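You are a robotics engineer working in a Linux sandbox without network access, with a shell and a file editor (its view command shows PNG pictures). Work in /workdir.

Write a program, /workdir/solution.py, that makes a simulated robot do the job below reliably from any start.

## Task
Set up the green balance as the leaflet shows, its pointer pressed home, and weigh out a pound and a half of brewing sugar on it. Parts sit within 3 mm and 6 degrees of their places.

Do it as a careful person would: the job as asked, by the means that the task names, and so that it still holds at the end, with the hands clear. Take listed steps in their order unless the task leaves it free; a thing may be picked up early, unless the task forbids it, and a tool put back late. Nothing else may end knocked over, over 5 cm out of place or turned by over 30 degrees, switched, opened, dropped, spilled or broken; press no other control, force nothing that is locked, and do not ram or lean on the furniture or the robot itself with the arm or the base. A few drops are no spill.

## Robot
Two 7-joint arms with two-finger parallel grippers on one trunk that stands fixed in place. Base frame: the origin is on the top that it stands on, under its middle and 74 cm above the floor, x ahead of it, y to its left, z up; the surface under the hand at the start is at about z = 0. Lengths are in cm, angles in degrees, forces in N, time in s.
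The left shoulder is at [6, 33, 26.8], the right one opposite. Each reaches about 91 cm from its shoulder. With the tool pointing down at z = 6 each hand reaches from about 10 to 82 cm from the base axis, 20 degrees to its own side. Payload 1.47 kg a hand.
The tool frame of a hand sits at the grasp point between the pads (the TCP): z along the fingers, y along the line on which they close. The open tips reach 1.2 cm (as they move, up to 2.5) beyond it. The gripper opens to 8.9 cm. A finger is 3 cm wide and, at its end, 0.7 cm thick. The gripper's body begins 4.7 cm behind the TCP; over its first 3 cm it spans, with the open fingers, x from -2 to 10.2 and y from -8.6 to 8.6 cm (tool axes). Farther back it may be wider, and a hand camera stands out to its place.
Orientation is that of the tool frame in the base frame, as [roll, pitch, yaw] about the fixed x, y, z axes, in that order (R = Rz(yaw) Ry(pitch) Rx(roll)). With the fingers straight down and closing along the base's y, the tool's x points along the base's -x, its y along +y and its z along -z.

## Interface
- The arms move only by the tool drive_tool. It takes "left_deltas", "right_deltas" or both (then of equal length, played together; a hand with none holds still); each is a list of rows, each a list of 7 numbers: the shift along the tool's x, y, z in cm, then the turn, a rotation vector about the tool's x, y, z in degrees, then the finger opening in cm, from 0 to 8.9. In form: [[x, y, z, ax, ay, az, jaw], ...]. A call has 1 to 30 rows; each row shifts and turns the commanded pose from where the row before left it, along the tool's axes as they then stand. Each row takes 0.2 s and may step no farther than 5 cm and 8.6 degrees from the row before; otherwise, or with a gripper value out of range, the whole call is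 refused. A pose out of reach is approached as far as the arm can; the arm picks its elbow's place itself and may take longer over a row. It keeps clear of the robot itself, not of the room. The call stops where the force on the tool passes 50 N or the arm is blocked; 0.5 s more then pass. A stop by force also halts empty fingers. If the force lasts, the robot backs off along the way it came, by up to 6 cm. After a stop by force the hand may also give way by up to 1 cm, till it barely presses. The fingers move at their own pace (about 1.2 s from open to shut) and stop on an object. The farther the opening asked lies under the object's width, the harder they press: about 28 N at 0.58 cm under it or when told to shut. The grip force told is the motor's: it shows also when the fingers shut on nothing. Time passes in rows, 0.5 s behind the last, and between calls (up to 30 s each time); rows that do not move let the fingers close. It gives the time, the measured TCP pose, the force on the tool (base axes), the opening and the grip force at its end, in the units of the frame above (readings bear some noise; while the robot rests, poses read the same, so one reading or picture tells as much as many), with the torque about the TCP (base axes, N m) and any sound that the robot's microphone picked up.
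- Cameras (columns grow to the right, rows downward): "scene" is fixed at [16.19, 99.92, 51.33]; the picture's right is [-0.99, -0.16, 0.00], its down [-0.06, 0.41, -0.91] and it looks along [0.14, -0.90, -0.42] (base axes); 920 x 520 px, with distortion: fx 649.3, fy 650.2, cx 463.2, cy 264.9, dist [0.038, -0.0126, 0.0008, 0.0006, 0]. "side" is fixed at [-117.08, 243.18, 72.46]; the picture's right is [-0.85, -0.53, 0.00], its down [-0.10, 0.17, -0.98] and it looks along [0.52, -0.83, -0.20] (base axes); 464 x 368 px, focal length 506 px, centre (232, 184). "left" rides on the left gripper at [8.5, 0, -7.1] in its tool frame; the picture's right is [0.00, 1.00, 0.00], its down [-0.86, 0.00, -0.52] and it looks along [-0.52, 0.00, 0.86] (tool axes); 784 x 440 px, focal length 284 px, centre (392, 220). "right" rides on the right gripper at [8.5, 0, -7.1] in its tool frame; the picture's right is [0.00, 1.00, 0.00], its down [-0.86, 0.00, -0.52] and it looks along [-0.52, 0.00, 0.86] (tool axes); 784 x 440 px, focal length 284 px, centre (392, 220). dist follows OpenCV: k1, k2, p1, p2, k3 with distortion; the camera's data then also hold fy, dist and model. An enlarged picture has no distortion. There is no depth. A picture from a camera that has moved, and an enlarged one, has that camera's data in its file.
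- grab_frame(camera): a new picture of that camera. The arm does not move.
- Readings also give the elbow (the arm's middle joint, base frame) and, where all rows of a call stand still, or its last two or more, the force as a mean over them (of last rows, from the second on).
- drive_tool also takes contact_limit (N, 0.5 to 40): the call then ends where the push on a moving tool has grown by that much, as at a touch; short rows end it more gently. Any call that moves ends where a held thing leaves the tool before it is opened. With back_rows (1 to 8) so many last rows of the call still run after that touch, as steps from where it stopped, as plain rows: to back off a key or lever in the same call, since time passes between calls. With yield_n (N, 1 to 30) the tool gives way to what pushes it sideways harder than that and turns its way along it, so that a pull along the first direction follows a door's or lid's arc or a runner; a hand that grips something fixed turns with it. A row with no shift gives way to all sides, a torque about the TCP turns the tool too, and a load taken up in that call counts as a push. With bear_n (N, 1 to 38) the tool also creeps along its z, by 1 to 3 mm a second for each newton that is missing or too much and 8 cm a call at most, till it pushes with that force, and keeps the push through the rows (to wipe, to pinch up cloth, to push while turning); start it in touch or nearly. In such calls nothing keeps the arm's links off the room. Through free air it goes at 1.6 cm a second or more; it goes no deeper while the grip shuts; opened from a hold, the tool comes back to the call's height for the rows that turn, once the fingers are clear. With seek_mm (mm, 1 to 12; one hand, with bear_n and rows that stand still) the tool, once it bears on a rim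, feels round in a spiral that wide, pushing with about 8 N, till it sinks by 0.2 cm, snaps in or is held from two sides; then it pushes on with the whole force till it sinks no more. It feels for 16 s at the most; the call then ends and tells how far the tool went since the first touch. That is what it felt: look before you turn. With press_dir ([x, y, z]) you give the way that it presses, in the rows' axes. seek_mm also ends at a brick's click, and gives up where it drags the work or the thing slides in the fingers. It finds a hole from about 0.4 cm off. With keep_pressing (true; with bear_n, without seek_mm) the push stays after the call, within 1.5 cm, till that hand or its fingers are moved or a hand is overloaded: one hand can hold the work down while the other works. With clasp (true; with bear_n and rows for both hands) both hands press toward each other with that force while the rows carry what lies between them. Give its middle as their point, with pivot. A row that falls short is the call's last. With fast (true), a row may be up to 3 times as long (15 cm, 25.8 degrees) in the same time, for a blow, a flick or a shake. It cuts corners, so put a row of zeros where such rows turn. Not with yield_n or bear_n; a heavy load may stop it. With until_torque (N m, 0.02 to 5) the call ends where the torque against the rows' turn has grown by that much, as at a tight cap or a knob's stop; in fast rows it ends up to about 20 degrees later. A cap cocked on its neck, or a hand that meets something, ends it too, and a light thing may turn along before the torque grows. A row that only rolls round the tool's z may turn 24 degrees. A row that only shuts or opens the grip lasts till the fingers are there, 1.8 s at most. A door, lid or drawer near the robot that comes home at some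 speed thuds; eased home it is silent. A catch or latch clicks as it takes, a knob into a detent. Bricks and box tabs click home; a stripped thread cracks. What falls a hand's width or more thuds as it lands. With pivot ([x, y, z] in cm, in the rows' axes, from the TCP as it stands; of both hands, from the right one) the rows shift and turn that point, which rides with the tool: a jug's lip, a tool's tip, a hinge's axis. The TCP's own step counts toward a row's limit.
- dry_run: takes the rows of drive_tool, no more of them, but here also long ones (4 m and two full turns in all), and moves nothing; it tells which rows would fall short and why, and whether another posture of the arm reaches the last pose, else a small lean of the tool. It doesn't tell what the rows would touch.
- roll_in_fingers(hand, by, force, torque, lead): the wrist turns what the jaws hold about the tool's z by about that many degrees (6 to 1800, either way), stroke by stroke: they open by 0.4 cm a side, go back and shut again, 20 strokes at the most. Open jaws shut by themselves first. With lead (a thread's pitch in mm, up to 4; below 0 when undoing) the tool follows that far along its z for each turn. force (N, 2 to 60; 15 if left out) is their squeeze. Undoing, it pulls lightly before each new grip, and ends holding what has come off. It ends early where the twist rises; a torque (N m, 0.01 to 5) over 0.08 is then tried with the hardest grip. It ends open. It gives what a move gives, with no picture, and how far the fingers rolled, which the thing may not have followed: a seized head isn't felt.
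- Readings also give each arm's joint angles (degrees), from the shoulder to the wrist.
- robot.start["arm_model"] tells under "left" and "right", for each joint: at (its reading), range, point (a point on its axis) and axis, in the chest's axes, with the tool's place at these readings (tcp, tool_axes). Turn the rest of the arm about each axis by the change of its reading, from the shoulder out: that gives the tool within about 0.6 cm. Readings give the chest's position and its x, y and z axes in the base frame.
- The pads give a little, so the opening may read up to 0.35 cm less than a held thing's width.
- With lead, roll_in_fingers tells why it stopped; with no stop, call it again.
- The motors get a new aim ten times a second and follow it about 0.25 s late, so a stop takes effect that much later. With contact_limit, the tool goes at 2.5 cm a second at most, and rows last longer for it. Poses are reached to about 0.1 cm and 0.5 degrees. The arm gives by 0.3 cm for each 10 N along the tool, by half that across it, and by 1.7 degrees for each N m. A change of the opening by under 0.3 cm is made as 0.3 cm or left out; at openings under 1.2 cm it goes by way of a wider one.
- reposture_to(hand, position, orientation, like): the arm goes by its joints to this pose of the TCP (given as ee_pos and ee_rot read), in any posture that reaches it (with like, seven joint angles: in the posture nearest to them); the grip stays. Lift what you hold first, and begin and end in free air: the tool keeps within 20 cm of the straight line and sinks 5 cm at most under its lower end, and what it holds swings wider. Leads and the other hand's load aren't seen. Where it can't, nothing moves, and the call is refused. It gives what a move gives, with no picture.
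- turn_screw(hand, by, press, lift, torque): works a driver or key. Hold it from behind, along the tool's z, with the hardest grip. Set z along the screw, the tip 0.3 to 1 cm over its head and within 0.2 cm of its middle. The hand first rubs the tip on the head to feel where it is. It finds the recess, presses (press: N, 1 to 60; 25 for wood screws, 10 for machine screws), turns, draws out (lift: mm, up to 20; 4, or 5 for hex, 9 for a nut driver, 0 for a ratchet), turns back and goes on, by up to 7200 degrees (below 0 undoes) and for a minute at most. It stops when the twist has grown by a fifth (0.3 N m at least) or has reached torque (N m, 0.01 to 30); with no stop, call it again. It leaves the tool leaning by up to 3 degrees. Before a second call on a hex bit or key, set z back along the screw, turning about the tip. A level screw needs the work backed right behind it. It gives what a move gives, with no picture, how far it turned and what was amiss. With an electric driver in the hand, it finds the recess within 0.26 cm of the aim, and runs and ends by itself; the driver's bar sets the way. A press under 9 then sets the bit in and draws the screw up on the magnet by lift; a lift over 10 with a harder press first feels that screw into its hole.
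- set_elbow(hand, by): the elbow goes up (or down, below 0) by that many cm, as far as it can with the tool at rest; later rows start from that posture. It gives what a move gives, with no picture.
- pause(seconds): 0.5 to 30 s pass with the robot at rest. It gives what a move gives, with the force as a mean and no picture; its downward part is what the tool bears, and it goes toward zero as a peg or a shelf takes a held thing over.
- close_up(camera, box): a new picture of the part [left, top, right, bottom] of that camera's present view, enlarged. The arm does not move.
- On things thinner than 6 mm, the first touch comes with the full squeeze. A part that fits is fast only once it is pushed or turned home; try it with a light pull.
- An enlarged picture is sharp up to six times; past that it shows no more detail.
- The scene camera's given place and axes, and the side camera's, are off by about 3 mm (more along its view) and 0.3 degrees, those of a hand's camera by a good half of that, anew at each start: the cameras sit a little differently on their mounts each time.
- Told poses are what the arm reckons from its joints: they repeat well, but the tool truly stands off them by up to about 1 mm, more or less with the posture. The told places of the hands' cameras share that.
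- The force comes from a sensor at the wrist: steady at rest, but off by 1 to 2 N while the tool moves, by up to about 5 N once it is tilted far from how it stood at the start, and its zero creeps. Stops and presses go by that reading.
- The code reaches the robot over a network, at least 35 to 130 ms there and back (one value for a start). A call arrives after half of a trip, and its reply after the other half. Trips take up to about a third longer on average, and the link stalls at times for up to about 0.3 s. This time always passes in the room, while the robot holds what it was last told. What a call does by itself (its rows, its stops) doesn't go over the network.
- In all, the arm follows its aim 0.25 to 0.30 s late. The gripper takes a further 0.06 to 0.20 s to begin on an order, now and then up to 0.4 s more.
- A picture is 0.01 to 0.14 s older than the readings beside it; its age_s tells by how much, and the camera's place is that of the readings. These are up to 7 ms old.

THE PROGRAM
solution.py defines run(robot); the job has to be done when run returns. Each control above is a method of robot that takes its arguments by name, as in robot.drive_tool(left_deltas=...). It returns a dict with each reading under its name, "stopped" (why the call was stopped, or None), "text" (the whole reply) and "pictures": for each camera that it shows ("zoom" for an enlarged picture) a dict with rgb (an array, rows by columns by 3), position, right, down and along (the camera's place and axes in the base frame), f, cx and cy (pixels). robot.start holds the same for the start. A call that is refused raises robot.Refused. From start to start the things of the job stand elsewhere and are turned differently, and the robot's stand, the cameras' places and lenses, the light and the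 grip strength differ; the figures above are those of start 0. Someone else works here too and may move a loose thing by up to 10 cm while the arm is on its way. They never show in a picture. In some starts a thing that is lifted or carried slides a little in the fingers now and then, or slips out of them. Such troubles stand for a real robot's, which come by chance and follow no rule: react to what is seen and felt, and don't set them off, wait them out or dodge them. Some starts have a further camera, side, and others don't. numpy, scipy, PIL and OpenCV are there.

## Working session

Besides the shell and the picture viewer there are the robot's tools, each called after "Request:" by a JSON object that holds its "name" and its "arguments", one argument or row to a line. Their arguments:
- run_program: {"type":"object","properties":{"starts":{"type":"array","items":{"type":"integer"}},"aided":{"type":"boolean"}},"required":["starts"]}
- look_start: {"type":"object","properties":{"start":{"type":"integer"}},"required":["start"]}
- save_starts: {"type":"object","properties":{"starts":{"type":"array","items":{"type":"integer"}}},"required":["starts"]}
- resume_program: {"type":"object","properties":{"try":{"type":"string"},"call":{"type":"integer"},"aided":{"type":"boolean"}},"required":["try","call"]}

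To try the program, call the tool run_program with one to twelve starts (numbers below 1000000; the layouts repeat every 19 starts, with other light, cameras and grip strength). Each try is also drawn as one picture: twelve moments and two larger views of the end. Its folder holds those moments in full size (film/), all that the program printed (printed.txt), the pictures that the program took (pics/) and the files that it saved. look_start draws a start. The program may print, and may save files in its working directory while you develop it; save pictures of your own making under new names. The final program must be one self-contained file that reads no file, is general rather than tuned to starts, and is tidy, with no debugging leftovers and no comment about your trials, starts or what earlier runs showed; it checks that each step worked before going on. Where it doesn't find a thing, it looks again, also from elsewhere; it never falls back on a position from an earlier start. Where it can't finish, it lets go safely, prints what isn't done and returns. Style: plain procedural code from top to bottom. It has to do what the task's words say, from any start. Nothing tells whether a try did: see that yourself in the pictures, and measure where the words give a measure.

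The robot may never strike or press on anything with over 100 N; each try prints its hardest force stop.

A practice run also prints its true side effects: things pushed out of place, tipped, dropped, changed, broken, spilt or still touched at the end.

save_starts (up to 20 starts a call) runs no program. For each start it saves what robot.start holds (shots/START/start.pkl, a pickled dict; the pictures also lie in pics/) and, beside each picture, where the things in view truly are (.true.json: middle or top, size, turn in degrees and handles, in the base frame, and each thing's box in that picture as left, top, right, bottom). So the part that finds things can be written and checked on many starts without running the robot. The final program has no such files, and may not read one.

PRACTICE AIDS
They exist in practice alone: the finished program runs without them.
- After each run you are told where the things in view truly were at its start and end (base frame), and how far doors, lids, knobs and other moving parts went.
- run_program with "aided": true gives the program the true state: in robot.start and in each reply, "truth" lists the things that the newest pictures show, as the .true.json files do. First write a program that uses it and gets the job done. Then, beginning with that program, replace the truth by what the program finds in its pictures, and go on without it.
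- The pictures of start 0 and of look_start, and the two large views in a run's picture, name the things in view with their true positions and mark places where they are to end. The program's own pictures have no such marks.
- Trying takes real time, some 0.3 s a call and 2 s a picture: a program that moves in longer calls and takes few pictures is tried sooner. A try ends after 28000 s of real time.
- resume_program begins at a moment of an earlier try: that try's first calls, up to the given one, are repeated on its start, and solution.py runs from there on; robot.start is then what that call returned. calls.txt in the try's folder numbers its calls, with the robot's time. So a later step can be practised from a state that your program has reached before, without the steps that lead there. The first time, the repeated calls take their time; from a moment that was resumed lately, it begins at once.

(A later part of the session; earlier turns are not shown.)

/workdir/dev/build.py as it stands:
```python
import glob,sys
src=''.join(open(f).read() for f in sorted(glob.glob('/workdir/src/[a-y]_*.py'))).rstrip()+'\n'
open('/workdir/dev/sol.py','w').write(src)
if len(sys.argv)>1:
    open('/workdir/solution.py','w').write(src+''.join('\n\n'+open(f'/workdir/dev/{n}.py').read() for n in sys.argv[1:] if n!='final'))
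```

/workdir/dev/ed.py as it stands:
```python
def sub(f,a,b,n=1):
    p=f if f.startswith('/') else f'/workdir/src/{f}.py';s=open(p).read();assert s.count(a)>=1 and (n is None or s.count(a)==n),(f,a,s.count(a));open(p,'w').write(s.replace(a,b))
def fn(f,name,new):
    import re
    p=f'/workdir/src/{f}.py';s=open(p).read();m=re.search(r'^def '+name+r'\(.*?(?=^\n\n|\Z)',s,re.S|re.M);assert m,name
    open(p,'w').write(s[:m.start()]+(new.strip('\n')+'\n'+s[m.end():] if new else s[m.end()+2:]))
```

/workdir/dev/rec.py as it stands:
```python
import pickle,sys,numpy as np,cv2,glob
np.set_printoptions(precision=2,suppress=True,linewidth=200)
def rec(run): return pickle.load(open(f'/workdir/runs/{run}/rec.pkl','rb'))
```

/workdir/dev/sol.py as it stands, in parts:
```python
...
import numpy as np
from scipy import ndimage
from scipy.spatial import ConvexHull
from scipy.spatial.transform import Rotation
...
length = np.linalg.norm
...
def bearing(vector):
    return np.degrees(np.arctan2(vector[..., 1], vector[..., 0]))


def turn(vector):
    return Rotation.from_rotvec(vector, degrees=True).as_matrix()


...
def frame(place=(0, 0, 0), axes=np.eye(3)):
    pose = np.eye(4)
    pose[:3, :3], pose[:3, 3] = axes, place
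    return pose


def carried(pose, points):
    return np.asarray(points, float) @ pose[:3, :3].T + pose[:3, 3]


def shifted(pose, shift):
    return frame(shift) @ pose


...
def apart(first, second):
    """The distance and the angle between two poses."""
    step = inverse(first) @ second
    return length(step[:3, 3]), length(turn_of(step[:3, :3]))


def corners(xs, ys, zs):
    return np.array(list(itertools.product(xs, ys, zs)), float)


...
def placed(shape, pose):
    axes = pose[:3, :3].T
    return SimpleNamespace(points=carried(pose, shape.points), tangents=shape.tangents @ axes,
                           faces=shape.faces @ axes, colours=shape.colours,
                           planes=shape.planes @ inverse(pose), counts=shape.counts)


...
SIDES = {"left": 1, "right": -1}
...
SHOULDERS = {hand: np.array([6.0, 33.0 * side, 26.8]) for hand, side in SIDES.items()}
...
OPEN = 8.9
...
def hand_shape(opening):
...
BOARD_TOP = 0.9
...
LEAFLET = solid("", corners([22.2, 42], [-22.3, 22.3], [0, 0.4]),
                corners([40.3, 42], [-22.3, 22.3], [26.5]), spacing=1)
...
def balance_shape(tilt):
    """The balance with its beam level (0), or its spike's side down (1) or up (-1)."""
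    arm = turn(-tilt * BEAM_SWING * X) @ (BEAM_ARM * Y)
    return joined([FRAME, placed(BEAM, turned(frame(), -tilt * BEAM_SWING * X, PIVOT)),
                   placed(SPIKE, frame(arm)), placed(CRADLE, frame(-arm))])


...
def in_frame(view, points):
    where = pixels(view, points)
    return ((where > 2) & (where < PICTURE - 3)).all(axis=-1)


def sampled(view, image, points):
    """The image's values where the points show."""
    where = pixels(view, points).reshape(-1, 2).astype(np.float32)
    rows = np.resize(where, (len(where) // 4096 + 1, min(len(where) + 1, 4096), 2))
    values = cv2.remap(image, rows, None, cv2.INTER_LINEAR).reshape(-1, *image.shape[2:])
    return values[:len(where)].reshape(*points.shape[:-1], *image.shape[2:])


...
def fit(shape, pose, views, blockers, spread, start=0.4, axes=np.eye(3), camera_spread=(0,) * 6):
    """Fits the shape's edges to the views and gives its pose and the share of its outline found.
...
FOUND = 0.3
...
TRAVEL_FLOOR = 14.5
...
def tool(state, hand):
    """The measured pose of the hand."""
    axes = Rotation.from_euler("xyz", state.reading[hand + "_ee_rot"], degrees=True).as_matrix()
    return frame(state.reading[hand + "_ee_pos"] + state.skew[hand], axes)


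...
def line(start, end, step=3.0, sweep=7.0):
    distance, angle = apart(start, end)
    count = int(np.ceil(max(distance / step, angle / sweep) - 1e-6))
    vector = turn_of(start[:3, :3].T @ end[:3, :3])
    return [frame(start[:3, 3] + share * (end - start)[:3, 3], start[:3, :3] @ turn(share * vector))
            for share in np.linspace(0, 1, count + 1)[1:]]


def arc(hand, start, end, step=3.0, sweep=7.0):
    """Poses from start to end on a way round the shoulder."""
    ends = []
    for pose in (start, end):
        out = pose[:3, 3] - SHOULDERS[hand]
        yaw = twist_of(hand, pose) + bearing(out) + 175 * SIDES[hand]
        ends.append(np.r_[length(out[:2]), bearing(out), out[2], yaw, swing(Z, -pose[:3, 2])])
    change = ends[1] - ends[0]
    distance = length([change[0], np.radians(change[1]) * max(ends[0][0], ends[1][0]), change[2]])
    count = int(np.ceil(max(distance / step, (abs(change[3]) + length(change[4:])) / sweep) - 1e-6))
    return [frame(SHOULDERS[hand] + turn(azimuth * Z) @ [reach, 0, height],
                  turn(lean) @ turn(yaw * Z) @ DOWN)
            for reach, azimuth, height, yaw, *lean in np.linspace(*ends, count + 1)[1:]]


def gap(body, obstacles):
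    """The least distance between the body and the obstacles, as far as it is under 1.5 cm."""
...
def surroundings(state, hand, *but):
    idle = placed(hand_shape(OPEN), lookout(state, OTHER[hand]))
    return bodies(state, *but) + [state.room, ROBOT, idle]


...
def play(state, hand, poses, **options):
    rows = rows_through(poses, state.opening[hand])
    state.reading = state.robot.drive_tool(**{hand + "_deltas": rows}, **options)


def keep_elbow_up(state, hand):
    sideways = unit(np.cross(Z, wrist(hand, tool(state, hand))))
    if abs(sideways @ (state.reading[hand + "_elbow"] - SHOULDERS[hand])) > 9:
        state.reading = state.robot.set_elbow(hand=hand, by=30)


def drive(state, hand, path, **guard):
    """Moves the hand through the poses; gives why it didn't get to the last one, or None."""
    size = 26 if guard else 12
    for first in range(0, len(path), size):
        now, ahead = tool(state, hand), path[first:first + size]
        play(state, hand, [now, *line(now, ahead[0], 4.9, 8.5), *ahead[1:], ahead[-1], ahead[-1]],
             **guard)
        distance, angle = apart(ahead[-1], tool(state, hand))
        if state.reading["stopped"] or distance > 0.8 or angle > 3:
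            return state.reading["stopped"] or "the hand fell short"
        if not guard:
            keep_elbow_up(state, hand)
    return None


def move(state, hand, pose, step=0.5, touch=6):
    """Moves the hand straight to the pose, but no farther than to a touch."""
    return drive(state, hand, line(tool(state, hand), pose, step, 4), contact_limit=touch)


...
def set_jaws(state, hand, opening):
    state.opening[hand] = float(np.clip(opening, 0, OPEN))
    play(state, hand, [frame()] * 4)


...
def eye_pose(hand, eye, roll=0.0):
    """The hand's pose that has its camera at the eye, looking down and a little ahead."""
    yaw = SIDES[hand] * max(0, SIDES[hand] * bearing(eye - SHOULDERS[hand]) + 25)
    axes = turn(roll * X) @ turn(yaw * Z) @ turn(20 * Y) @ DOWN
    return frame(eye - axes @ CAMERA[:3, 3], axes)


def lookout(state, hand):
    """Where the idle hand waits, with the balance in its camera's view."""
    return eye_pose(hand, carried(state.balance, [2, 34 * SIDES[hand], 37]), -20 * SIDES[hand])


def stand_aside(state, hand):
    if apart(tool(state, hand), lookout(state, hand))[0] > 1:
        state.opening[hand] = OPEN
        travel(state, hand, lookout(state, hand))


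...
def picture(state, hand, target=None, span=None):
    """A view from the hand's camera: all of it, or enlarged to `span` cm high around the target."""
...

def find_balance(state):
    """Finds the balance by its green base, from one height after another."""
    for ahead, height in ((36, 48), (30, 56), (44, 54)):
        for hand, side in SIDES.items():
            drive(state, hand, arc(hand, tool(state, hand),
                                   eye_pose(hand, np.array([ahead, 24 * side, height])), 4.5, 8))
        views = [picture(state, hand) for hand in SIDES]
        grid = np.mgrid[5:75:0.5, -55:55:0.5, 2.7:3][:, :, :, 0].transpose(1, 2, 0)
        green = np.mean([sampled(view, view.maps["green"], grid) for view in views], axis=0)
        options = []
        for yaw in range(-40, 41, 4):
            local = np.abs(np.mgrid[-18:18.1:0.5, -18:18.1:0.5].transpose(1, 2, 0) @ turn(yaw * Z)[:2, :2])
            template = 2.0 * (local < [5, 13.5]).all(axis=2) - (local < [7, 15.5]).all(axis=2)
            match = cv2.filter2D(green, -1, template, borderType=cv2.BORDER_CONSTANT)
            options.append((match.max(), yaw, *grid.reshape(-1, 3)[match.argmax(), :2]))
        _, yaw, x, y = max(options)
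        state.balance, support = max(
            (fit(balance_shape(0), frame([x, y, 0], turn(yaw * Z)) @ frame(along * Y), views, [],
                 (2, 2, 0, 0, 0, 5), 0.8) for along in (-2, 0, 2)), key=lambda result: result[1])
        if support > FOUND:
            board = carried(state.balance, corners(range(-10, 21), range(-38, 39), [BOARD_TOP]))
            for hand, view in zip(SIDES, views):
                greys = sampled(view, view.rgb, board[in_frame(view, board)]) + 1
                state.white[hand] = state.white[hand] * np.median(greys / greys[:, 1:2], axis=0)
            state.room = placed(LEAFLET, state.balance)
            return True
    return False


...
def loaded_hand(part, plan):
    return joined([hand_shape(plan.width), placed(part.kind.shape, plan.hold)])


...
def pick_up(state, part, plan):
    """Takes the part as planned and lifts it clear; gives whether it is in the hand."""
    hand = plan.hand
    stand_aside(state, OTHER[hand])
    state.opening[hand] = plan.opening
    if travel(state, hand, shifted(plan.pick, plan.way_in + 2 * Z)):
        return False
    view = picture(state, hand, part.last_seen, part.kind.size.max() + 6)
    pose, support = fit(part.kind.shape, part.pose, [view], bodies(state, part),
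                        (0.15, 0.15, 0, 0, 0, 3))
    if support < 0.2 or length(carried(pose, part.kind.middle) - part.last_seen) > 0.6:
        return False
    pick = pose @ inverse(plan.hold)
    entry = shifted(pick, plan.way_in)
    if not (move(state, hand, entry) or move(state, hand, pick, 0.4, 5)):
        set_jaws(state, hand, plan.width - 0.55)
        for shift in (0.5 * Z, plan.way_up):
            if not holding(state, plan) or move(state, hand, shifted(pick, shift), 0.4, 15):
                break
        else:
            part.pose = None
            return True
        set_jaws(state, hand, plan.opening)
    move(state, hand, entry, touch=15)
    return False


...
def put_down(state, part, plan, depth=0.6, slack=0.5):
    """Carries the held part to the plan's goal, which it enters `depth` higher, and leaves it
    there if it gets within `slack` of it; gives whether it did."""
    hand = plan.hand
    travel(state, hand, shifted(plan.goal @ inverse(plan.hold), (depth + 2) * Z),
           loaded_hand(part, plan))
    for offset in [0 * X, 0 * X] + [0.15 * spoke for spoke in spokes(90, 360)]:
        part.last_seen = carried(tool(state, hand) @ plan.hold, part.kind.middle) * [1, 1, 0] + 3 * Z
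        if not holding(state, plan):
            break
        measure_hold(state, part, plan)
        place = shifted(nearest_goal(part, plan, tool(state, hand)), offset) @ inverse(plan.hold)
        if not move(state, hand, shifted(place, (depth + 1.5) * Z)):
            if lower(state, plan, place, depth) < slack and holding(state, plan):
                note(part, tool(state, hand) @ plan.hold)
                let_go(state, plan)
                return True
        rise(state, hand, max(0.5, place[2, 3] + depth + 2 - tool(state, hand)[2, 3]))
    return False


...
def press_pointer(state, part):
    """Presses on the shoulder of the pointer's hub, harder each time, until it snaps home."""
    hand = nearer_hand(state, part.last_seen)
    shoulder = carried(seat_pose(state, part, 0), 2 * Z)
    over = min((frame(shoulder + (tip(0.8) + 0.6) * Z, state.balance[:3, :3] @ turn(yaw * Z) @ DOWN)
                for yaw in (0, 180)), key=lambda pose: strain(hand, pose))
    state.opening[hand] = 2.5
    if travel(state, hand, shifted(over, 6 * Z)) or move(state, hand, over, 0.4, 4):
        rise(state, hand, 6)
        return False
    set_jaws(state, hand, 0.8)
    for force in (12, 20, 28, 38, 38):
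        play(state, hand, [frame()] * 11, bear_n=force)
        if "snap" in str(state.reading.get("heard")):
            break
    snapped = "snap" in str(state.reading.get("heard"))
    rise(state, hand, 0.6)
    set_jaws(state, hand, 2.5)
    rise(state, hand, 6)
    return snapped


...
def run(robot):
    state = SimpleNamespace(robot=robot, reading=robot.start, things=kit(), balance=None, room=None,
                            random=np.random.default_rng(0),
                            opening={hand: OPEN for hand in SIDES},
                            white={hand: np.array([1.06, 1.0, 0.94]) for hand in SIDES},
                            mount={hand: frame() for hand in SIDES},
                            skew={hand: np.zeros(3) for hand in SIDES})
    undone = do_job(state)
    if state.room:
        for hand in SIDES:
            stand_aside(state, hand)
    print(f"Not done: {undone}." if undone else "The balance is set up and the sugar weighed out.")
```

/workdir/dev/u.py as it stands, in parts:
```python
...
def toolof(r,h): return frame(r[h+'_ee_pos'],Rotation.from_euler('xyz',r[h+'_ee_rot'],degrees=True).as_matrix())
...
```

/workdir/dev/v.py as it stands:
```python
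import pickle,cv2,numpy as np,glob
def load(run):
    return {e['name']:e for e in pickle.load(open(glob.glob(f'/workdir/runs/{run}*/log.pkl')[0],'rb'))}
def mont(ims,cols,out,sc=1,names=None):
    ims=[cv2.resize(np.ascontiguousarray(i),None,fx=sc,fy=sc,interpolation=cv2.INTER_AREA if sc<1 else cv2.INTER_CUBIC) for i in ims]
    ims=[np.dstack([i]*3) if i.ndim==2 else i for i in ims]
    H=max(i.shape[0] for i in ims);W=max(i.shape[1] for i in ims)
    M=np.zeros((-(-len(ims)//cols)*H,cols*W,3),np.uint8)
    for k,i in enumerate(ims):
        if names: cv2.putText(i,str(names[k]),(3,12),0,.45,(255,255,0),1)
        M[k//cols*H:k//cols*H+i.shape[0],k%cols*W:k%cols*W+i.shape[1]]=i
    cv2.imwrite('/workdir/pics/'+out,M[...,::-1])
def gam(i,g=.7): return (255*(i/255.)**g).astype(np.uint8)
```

```bash
cd /workdir/dev && cat > t_fk.py <<'E'
from rec import *
from scipy.spatial.transform import Rotation
s,c=rec('011_start43')
print({k:v for k,v in s.items() if k not in('truth','text','arm_model')})
print(s['arm_model'])
print([ (n,len(r['text'])) for n,k,r in c[:5]])
for n,k,r in c:
    if n=='dry_run': print(r['text'][:600]);print({a:b for a,b in r.items() if a not in ('text','truth','pictures')});break
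for n,k,r in c:
    if n=='dry_run' and 'fall short' in r['text']: print(r['text'][:900]);break
E
python t_fk.py; cat ../runs/010_start30/log.txt | cut -c1-330 | tail -22
```

```text
{'stopped': None, 'time': 0.0, 'left_ee_pos': [37.94, 9.83, 35.75], 'left_ee_rot': [-180.0, 0.1, -179.9], 'left_force': [0.0, 0.0, 0.0], 'left_ft_torque': [0.0, 0.0, 0.0], 'left_width': 8.88, 'left_gripper_force': 0.1, 'left_joint angles': [48.7, -16.3, -10.6, 112.2, -3.1, 83.8, -141.1], 'left_elbow': [4.51, 36.12, 56.39], 'right_ee_pos': [39.91, -23.47, 27.61], 'right_ee_rot': [-180.0, 0.0, -180.0], 'right_force': [0.0, 0.0, 0.0], 'right_ft_torque': [0.0, 0.0, 0.0], 'right_width': 8.88, 'right_gripper_force': 0.1, 'right_joint angles': [75.9, -39.3, -46.7, 131.1, -28.0, 79.6, -138.0], 'right_elbow': [5.91, -49.17, 51.8], 'chest position': [0.01, 0.01, 26.8], 'chest axes': [[1.0, 0.0004, 0.0], [-0.0004, 1.0, 0.0], [0.0, 0.0, 1.0]]}
{'left': {'at': [48.72, -16.34, -10.63, 112.18, -3.06, 83.83, -141.11], 'range': [[-175.0, 175.0], [-116.0, 118.0], [-175.0, 175.0], [-3.0, 181.0], [-175.0, 175.0], [-95.0, 178.0], [-175.0, 175.0]], 'point': [[6.0, 33.0, 0.0], [6.0, 33.0, 0.0], [0.56, 39.19, 28.12], [4.56, 36.11, 29.57], [31.98, 14.56, 33.63], [31.98, 14.56, 33.63], [37.92, 9.8, 23.93]], 'axis': [[0.0, 0.0, -1.0], [0.7515, 0.6597, 0.0], [0.1856, -0.2114, -0.9596], [0.6218, 0.7814, -0.0519], [-0.7746, 0.6234, 0.1063], [0.6271, 0.7789, 0.0012], [-0.0016, -0.0002, 1.0]], 'slides': [False, False, False, False, False, False, False], 'tcp': [37.94, 9.8, 8.95], 'tool_axes': [[-1.0, -0.001, -0.0016], [-0.001, 1.0, 0.0002], [0.0016, 0.0002, -1.0]]}, 'right': {'at': [75.86, -39.3, -46.66, 131.09, -27.96, 79.58, -138.0], 'range': [[-175.0, 175.0], [-116.0, 118.0], [-175.0, 175.0], [-3.0, 181.0], [-175.0, 175.0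], [-95.0, 178.0], [-175.0, 175.0]], 'point': [[6.0, -33.0, 0.0], [6.0, -33.0, 0.0], [1.47, -51.0, 22.68], [5.85, -49.22, 24.96], [34.23, -28.56, 25.49], [34.23, -28.56, 25.49], [39.89, -23.48, 15.79]], 'axis': [[0.0, 0.0, 1.0], [-0.9697, 0.2443, 0.0], [-0.1547, -0.6142, 0.7738], [-0.5281, 0.7134, 0.4606], [0.731, 0.658, -0.181], [-0.6691, 0.7432, -0.0005], [0.0002, -0.0005, -1.0]], 'slides': [False, False, False, False, False, False, False], 'tcp': [39.89, -23.48, 0.81], 'tool_axes': [[-1.0, 0.0001, -0.0002], [0.0001, 1.0, -0.0005], [0.0002, -0.0005, -1.0]]}}
[('drive_tool', 800), ('drive_tool', 811), ('grab_frame', 5), ('grab_frame', 5), ('drive_tool', 813)]
every row is in reach
{'stopped': None, 'every row is in reach': ''}
home 4.0 [34.94, 15.0, 28.01] [180.0, 0.0, -179.9] elb [3.2, 43.52, 54.5] [62.9, -30.1, -25.3, 133.5, -12.8, 74.6, -135.8] None 
drive_tool{} 7.1 [34.98, 14.99, 28.0] [-180.0, 0.3, 96.2] elb [-3.7, 33.0, 54.91] [9.7, -28.4, 18.1, 133.7, 9.1, 73.6, 119.4] None ["left joints allow a turn about the tool's z of: [360.0, -90.0]"]
drive_tool{} 10.2 [34.94, 14.92, 27.97] [-179.8, 0.0, 179.8] elb [3.19, 43.5, 54.5] [63.3, -30.2, -25.6, 133.6, -12.9, 74.4, -135.9] None ["left joints allow a turn about the tool's z of: [100.0, -360.0]"]
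lean 19.8 [45.07, 10.07, 27.98] [-179.7, -40.2, 90.1] elb [14.8, 22.6, 53.28] [53.6, 17.1, -9.7, 90.7, -25.3, 101.4, 135.3] None 
set_elbow{'by': 30} 20.7 [45.07, 10.08, 27.97] [-179.7, -40.2, 90.1] elb [14.69, 22.62, 53.3] [53.6, 17.1, -9.7, 90.7, -25.3, 101.4, 135.2] None ['left hand out of reach, approached as far as the arm can: row 1']
lean2 24.2 [33.08, 7.07, 27.95] [179.9, 49.7, 90.1] elb [-0.4, 48.89, 51.1] [59.1, -43.6, -31.0, 156.3, 33.2, 39.4, 98.9] None 
set_elbow{'by': 30} 25.8 [33.09, 7.04, 27.99] [179.9, 49.6, 90.1] elb [-5.91, 37.99, 53.61] [22.5, -35.9, -0.3, 153.1, 57.6, 56.2, 81.2] None ['left hand out of reach, approached as far as the arm can: row 1']
home 35.6 [35.01, 15.04, 28.01] [-180.0, 0.1, -179.8] elb [2.98, 43.2, 54.59] [61.7, -29.8, -24.4, 133.5, -12.4, 74.4, -136.2] None 
set_elbow{'by': 30} 36.8 [35.03, 15.05, 28.01] [179.9, 0.0, -179.7] elb [1.01, 40.71, 55.1] [48.9, -27.7, -14.2, 133.7, -6.9, 73.4, -141.4] None ['left hand out of reach, approached as far as the arm can: row 1']
set_elbow{'by': 30} 37.7 [35.03, 15.05, 28.03] [-180.0, 0.1, -179.7] elb [1.01, 40.71, 55.1] [49.0, -27.7, -14.2, 133.7, -6.9, 73.4, -141.4] None ['left hand out of reach, approached as far as the arm can: row 1']
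set_elbow{'by': 2} 38.7 [35.03, 15.05, 28.03] [179.9, 0.1, -179.7] elb [1.01, 40.71, 55.1] [49.0, -27.7, -14.2, 133.7, -6.9, 73.4, -141.4] None []
reposture_to{'like': [32, 0, 0, 120, 0, 80, -148]} 39.6 [35.01, 15.04, 28.02] [-180.0, 0.0, -179.7] elb [0.8, 40.4, 55.09] [47.4, -27.6, -12.9, 133.7, -6.3, 73.3, -142.0] None []
reposture_to{'like': [30, 0, 0, 120, 0, 80, 120]} 45.9 [45.0, 9.97, 28.04] [-179.7, -40.0, 89.9] elb [14.1, 22.12, 53.31] [60.0, 17.3, -17.2, 91.0, -23.6, 100.5, 133.8] None []
reposture_to{'like': [44, 0, 0, 120, 0, 80, 134]} 48.0 [32.98, 7.05, 27.94] [-179.9, 50.0, 89.9] elb [-1.49, 47.01, 52.0] [53.5, -41.2, -26.2, 155.6, 39.5, 42.3, 93.9] None []
reposture_to{'like': [32, 0, 0, 120, 0, 80, -148]} 53.5 [35.01, 14.98, 27.99] [-179.9, -0.2, -179.8] elb [0.99, 40.71, 55.11] [48.9, -27.6, -14.2, 133.6, -6.6, 73.4, -141.6] None []
reposture_to{'like': [-22, 0, 0, 120, 0, 80, -162]} 56.1 [35.02, 44.93, 28.0] [179.9, -0.1, -139.9] elb [-6.49, 35.3, 53.72] [2.4, -34.6, -19.5, 137.5, -11.3, 76.0, -151.0] None []
reposture_to{'like': [44, 0, 0, 120, 0, 80, 44]} 61.7 [40.02, 0.05, 22.04] [-179.6, 59.9, 0.3] elb [30.89, 26.71, 41.81] [6.6, 51.6, 40.0, 64.5, 10.7, 117.7, 48.6] None []
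reposture_to{'like': [44, 0, 0, 120, 0, 80, -136]} 64.7 [39.99, 0.02, 22.02] [179.9, 59.9, 179.9] elb [-4.4, 25.6, 53.7] [-13.3, -27.7, 67.5, 145.0, -67.0, 25.6, -62.8] None []
reposture_to{'like': [30, 0, 0, 120, 0, 80, -60]} 67.1 [39.97, 15.03, 22.04] [179.7, 59.8, -90.3] elb [14.21, 21.29, 52.9] [58.2, 18.5, -8.7, 106.4, -33.3, 104.1, -34.7] None []
reposture_to{'like': [32, 0, 0, 120, 0, 80, -148]} 70.1 [35.0, 15.0, 27.94] [180.0, 0.0, 179.8] elb [0.89, 40.5, 55.11] [48.0, -27.5, -13.4, 133.8, -6.4, 73.2, -142.3] None []
drive_tool{} 71.4 [35.01, 14.98, 27.95] [179.9, 0.0, 179.8] elb [0.92, 40.51, 55.2] [48.0, -27.4, -13.4, 133.7, -6.4, 73.3, -142.2] None ["left joints allow a turn about the tool's z of: [100.0, -360.0]"]
```

```bash
cd /workdir/dev && cat > e1.py <<'E'
from ed import *
sub('a_geom','from scipy import ndimage\n','from scipy import ndimage, optimize\n')
fn('e_motion','keep_elbow_up','')
fn('e_motion','drive','''
def drive(state, hand, path, **guard):
    """Moves the hand through the poses; gives why it didn't get to the last one, or None."""
    for first in range(0, len(path), 26):
        now, ahead = tool(state, hand), path[first:first + 26]
        play(state, hand, [now, *line(now, ahead[0], 4.9, 8.5), *ahead[1:], ahead[-1], ahead[-1]],
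             **guard)
        distance, angle = apart(ahead[-1], tool(state, hand))
        if state.reading["stopped"] or distance > 0.8 or angle > 3:
            return state.reading["stopped"] or "the hand fell short"
    return None
''')
fn('e_motion','travel','''
def arm_at(state, hand, angles):
    """The pose of the hand and the place of the elbow at these joint angles."""
    model = state.robot.start["arm_model"][hand]
    links = [frame(state.robot.start["chest position"])]
    for axes, point in zip(turn((angles - model["at"])[:, None] * model["axis"]), model["point"]):
        links.append(links[-1] @ frame(point - axes @ point, axes))
    return (links[-1] @ frame(model["tcp"], np.transpose(model["tool_axes"])),
            carried(links[3], model["point"][3]))


def posture(state, hand, pose):
    """Joint angles for the pose that have the elbow high, and no farther out than the shoulder."""
    low, high = np.transpose(state.robot.start["arm_model"][hand]["range"]) + [[4], [-4]]
    present = np.clip(state.reading[hand + "_joint angles"], low + 1, high - 1)

    def misses(angles):
        reached, elbow = arm_at(state, hand, angles)
        return np.r_[((reached - pose)[:3] * [100, 100, 100, 5]).ravel(), (angles - present) / 60,
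                     angles[2] / 30, max(0, SIDES[hand] * (elbow - SHOULDERS[hand])[1] - 1)]

    return optimize.least_squares(misses, present, bounds=(low, high), ftol=1e-3).x


def glide(state, hand, start, end):
    """Takes the hand round through free air; gives why it didn't get to the end, or None."""
    for pose in arc(hand, start, end, 13, 35):
        angles = Rotation.from_matrix(pose[:3, :3]).as_euler("xyz", degrees=True)
        try:
            state.reading = state.robot.reposture_to(
                hand=hand, position=(pose[:3, 3] - state.skew[hand]).tolist(),
                orientation=angles.tolist(), like=posture(state, hand, pose).tolist())
            stopped = state.reading["stopped"]
        except state.robot.Refused:
            stopped = move(state, hand, pose, touch=10)
        if stopped:
            return stopped
    return None


def travel(state, hand, end, opening=OPEN, load=None):
    """Takes the hand, or the hand with its load, up, over everything and gently down to the end."""
    moving, start, obstacles = load or hand_shape(OPEN), tool(state, hand), surroundings(state, hand)
    lowest = max(pose[2, 3] + max(0, TRAVEL_FLOOR - carried(pose, moving.points)[:, 2].min())
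                 for pose in (start, end))
    for height in np.arange(lowest, max(lowest, 40) + 1, 2.5):
        first, last = (shifted(pose, (height - pose[2, 3]) * Z) for pose in (start, end))
        if all(gap(placed(moving, pose), obstacles) > 1.4 for pose in arc(hand, first, last, 3, 15)):
            break
    stopped = drive(state, hand, line(start, first, 2) if height > start[2, 3] + 0.3 else [])
    if not load and opening != state.opening[hand]:
        set_jaws(state, hand, opening)
    return (stopped or glide(state, hand, first, last)
            or (move(state, hand, end) if height > end[2, 3] + 0.3 else None))
''')
fn('e_motion','stand_aside','''
def stand_aside(state, hand):
    if apart(tool(state, hand), lookout(state, hand))[0] > 1:
        travel(state, hand, lookout(state, hand))
''')
sub('e_motion','def arc(hand, start, end, step=3.0, sweep=7.0):','def arc(hand, start, end, step, sweep):')
sub('f_look','    state.opening[hand] = OPEN\n','')
sub('f_look','''            drive(state, hand, arc(hand, tool(state, hand),
                                   eye_pose(hand, np.array([ahead, 24 * side, height])), 4.5, 8))
''','''            glide(state, hand, tool(state, hand), eye_pose(hand, np.r_[ahead, 24 * side, height]))
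''')
sub('h_steps','''    state.opening[hand] = plan.opening
    if travel(state, hand, shifted(plan.pick, plan.way_in + 2 * Z)):''','''    if travel(state, hand, shifted(plan.pick, plan.way_in + 2 * Z), plan.opening):''')
sub('h_steps','''           loaded_hand(part, plan))''','''           load=loaded_hand(part, plan))''')
sub('h_steps','''    state.opening[hand] = 2.5
    if travel(state, hand, shifted(over, 6 * Z)) or''','''    if travel(state, hand, shifted(over, 6 * Z), 2.5) or''')
E
python e1.py && cat > t_ik.py <<'E'
from u import *
from rec import rec
import sys
for run in sys.argv[1:]:
    s,c=rec(run)
    S=SimpleNamespace(robot=SimpleNamespace(start=s),reading=dict(s),skew={h:np.zeros(3) for h in SIDES})
    # FK check
    e=[]
    for n,k,r in c:
        if r and 'left_elbow' in r:
            for h in SIDES:
                P,el=arm_at(S,h,np.array(r[h+'_joint angles']));e.append([*apart(P,toolof(r,h)),length(el-r[h+'_elbow'])])
    print(run,'fk err',np.max(e,0),'pics in drive',sum(bool(r and r['pictures']) for n,k,r in c if n=='drive_tool'))
    for h in SIDES:
        P=[toolof(s,h)];S.reading=dict(s);last=None
        for n,k,r in c:
            if n=='drive_tool' and h+'_deltas' in k and 'contact_limit' not in k: last=r
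            elif n!='set_elbow' and last: P.append(toolof(last,h));last=None
        out=[];t=time.time()
        for a,b in zip(P,P[1:]):
            z=max(a[2,3],b[2,3],18);a=shifted(a,(z-a[2,3])*Z);b=shifted(b,(z-b[2,3])*Z)
            S.reading[h+'_joint angles']=posture(S,h,a);prev=a
            for p in arc(h,a,b,13,35):
                q0=np.array(S.reading[h+'_joint angles']);q=posture(S,h,p);R,el=arm_at(S,h,q);M,el2=arm_at(S,h,(q+q0)/2)
                A=arc(h,prev,p,.5,1);mid=A[len(A)//2] if A else p
                out.append([*apart(R,p),*apart(M,mid),(M-mid)[2,3],abs(el[1]),el[2],el[0],*q,np.abs(q-q0).max()]);S.reading[h+'_joint angles']=q;prev=p
        out=np.array(out);print(h,len(out),'%.0f ms'%((time.time()-t)/len(out)*1000));print(out.min(0));print(np.percentile(out,90,axis=0));print(out.max(0))
E
python t_ik.py 011_start43 011_start44 011_start51
```

```text
011_start43 fk err [0.15 0.2  0.12] pics in drive 0
left 168 16 ms
[   0.      0.      0.02    0.03   -0.23   22.16   45.61  -14.17  -26.76  -53.11  -20.83   44.87  -13.48   54.18 -171.      0.3 ]
[  0.     0.     0.47   0.91   0.19  34.08  56.55  16.92  42.7   13.48  12.76 130.02  14.28 102.14  80.05  32.59]
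[  0.04   0.15   1.08   1.43   0.95  35.07  56.57  27.2   61.95  40.64  29.28 153.15  22.41 112.81 142.07  37.79]
right 170 10 ms
[   0.      0.      0.02    0.03   -0.32   18.12   43.02  -13.41  -28.77  -50.58  -16.37   34.43  -50.78   56.17 -171.      0.37]
[  0.     0.     0.46   0.91   0.18  34.08  56.55  16.21  43.17  14.35  14.05 134.6   14.09 102.01   6.18  33.65]
[  0.02   0.08   1.03   2.02   0.83  34.5   56.57  28.63  85.52  46.82  29.02 155.17  21.56 116.87 143.8   42.64]
011_start44 fk err [0.11 0.2  0.12] pics in drive 0
left 173 9 ms
[   0.      0.      0.01    0.02   -0.2    15.53   41.04  -10.85  -16.11  -44.54  -22.34   27.13  -13.77   54.71 -171.      0.19]
[  0.     0.     0.5    0.92   0.27  34.08  56.52  18.8   49.45  21.58  13.49 125.27  16.04 102.76  66.79  33.27]
[  0.07   0.24   1.65   2.11   0.86  35.89  56.57  28.94  64.8   51.25  21.5  150.1   22.26 118.53 145.65  50.27]
right 181 9 ms
[   0.      0.      0.      0.06   -0.95   20.63   48.41  -14.45  -47.78  -53.54  -25.97   69.63  -55.15   29.62 -171.      0.16]
[  0.     0.01   0.5    0.92   0.23  34.18  56.55  15.3   32.31  10.09  16.49 137.1   15.48 102.64  -5.42  31.84]
[  0.06   0.18   1.23   5.36   0.86  35.43  56.57  21.89  84.07  22.57  26.99 156.94  34.68 116.54  55.49  48.44]
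011_start51 fk err [0.12 0.22 0.11] pics in drive 0
left 234 11 ms
[   0.      0.      0.01    0.03   -0.8    19.7    45.86  -13.01  -48.24  -60.32  -40.8    65.78  -24.98   26.83 -171.      0.19]
[  0.     0.01   0.47   0.96   0.15  34.41  56.52  17.    22.45  12.74  10.17 137.15  17.72 105.79  43.08  32.27]
[  0.08   0.14   1.34   5.07   0.92  37.03  56.56  23.69  41.95  27.56  32.17 175.01  67.72 117.81 149.04  55.75]
right 204 9 ms
[   0.      0.      0.01    0.03   -0.78   16.09   40.45  -15.15   -9.35  -55.06  -23.73   25.01  -72.5    18.54 -171.      0.31]
[  0.     0.01   0.55   0.95   0.33  34.02  56.53  19.89  49.05  24.22   4.36 123.65  16.23 103.89   8.36  35.51]
[  0.08   0.29   2.17   4.72   1.2   36.25  56.56  26.44  89.4   52.51  31.09 144.71  22.63 122.13 142.88  58.37]
```

```bash
cd /workdir/dev && cat > e2.py <<'E'
from ed import *
sub('e_motion','arc(hand, start, end, 13, 35)','arc(hand, start, end, 12, 32)')
fn('f_look','find_balance','''
def green_base(views):
    """The rough pose of the balance: where the views best show a green oblong like its base."""
    grid = np.mgrid[5:75:0.5, -55:55:0.5, 2.7:3][:, :, :, 0].transpose(1, 2, 0)
    around = np.mgrid[-18:18.1:0.5, -18:18.1:0.5].transpose(1, 2, 0)
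    green = np.mean([sampled(view, view.maps["green"], grid) for view in views], axis=0)
    options = []
    for yaw in range(-40, 41, 4):
        local = np.abs(around @ turn(yaw * Z)[:2, :2])
        template = 2.0 * (local < [5, 13.5]).all(axis=2) - (local < [7, 15.5]).all(axis=2)
        match = cv2.filter2D(green, -1, template, borderType=cv2.BORDER_CONSTANT)
        options.append((match.max(), yaw, *grid.reshape(-1, 3)[match.argmax(), :2]))
    _, yaw, x, y = max(options)
    return frame([x, y, 0], turn(yaw * Z))


def find_balance(state):
    """Finds the balance from one height after another, and takes the cameras' white from the
    grey board around it."""
    for ahead, height in ((36, 48), (30, 42), (44, 54), (28, 56)):
        for hand, side in SIDES.items():
            glide(state, hand, tool(state, hand), eye_pose(hand, np.r_[ahead, 24 * side, height]))
            state.white[hand] = np.array([1.06, 1.0, 0.94])
        views = [picture(state, hand) for hand in SIDES]
        board = carried(green_base(views), corners(range(-10, 21), range(-38, 39), [BOARD_TOP]))
        for hand, view in zip(SIDES, views):
            greys = np.vstack([sampled(view, view.rgb, board)[in_frame(view, board)], 0 * X]) + 1
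            state.white[hand] *= np.median(greys / greys[:, 1:2], axis=0)
        views = [picture(state, hand) for hand in SIDES]
        rough = green_base(views)
        fits = [fit(balance_shape(0), rough @ frame(along * Y), [view], [], (2, 2, 0, 0, 0, 5), 0.8)
                for view in views for along in (-2, 0, 2)]
        state.balance, support = max(fits, key=lambda result: result[1])
        if support > FOUND:
            state.room = placed(LEAFLET, state.balance)
            return True
    return False
''')
sub('h_steps','''                            white={hand: np.array([1.06, 1.0, 0.94]) for hand in SIDES},
''','''                            white={},
''')
E
python e2.py && cat > t_fb.py <<'E'
from u import *
from rec import rec
sol.glide=lambda *a:None
for run in sorted(glob.glob('/workdir/runs/*/rec.pkl')):
    run=run.split('/')[-2];s,c=rec(run)
    pics={}
    for n,k,r in c:
        if n=='grab_frame' and len(pics)<2: p=r['pictures'][k['camera']];pics[k['camera']]={'pictures':{k['camera']:{**p,'rgb':cv2.imdecode(p['rgb'],1)}}};T=r['truth']
        if len(pics)==0 and r and 'left_elbow' in r: rd=r
    S=SimpleNamespace(robot=SimpleNamespace(grab_frame=lambda camera:pics[camera]),reading=rd,white={},mount={h:frame() for h in SIDES},skew={h:np.zeros(3) for h in SIDES})
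    F=[];f0=fit
    def ff(*a,**k):
        r=f0(*a,**k);F.append(r);return r
    sol.fit=ff
    ok=find_balance(S);B=np.array([t for t in T if t['name']=='balance beam'][0]['centre'])
    print(run,ok,(S.balance[:3,3]-B)[:2],'%.1f'%bearing(S.balance[:3,0]),np.array([f[1] for f in F[:6]]),(F[1][0]-F[4][0])[:2,3],*S.white.values())
E
python t_fb.py
```

```text
Traceback (most recent call last):
  File "/workdir/dev/t_fb.py", line 15, in <module>
    ok=find_balance(S);B=np.array([t for t in T if t['name']=='balance beam'][0]['centre'])
  File "/workdir/dev/sol.py", line 904, in find_balance
    views = [picture(state, hand) for hand in SIDES]
             ~~~~~~~^^^^^^^^^^^^^
  File "/workdir/dev/sol.py", line 855, in picture
    taken = state.robot.grab_frame(camera=hand)["pictures"][hand]
            ~~~~~~~~~~~~~~~~~~~~~~^^^^^^^^^^^^^
  File "/workdir/dev/t_fb.py", line 10, in <lambda>
    S=SimpleNamespace(robot=SimpleNamespace(grab_frame=lambda camera:pics[camera]),reading=rd,white={},mount={h:frame() for h in SIDES},skew={h:np.zeros(3) for h in SIDES})
                                                                     ~~~~^^^^^^^^
KeyError: 'right'
```

```bash
cd /workdir/dev && sed -i "s/    S=SimpleNamespace(robot/    if len(pics)<2: continue\n    S=SimpleNamespace(robot/" t_fb.py && python t_fb.py
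```

```text
009_start23 True [ 0.28 -0.1 ] -0.1 [0.43 0.43 0.43 0.5  0.5  0.5 ] [0.06 0.3 ] [1.   1.   1.01] [0.9  1.   1.05]
009_start25 True [0.25 0.31] 0.1 [0.42 0.42 0.42 0.48 0.48 0.48] [ 0.04 -0.06] [1.07 1.   0.95] [1.09 1.   0.94]
009_start30 True [ 0.18 -0.14] -0.2 [0.46 0.46 0.46 0.52 0.52 0.52] [-0.08  0.01] [1.03 1.   0.99] [0.99 1.   0.97]
011_start38 True [-0.2  -0.05] 0.1 [0.44 0.44 0.44 0.46 0.46 0.46] [0.53 0.36] [0.99 1.   0.96] [1.17 1.   0.89]
011_start43 True [ 0.31 -0.06] 0.1 [0.51 0.51 0.52 0.48 0.48 0.48] [0.39 0.07] [1.04 1.   0.96] [1.12 1.   0.89]
011_start44 True [-0.15 -0.23] 0.2 [0.39 0.39 0.39 0.51 0.51 0.51] [ 0.25 -0.01] [1.09 1.   0.9 ] [1.03 1.   0.94]
011_start49 True [-0.03 -0.12] -0.1 [0.51 0.51 0.51 0.51 0.51 0.51] [-0.04 -0.09] [1.01 1.   0.96] [1.06 1.   0.93]
011_start51 True [0.24 0.18] 0.2 [0.43 0.42 0.42 0.38 0.38 0.38] [0.29 0.  ] [1.03 1.   0.98] [1.13 1.   0.91]
```

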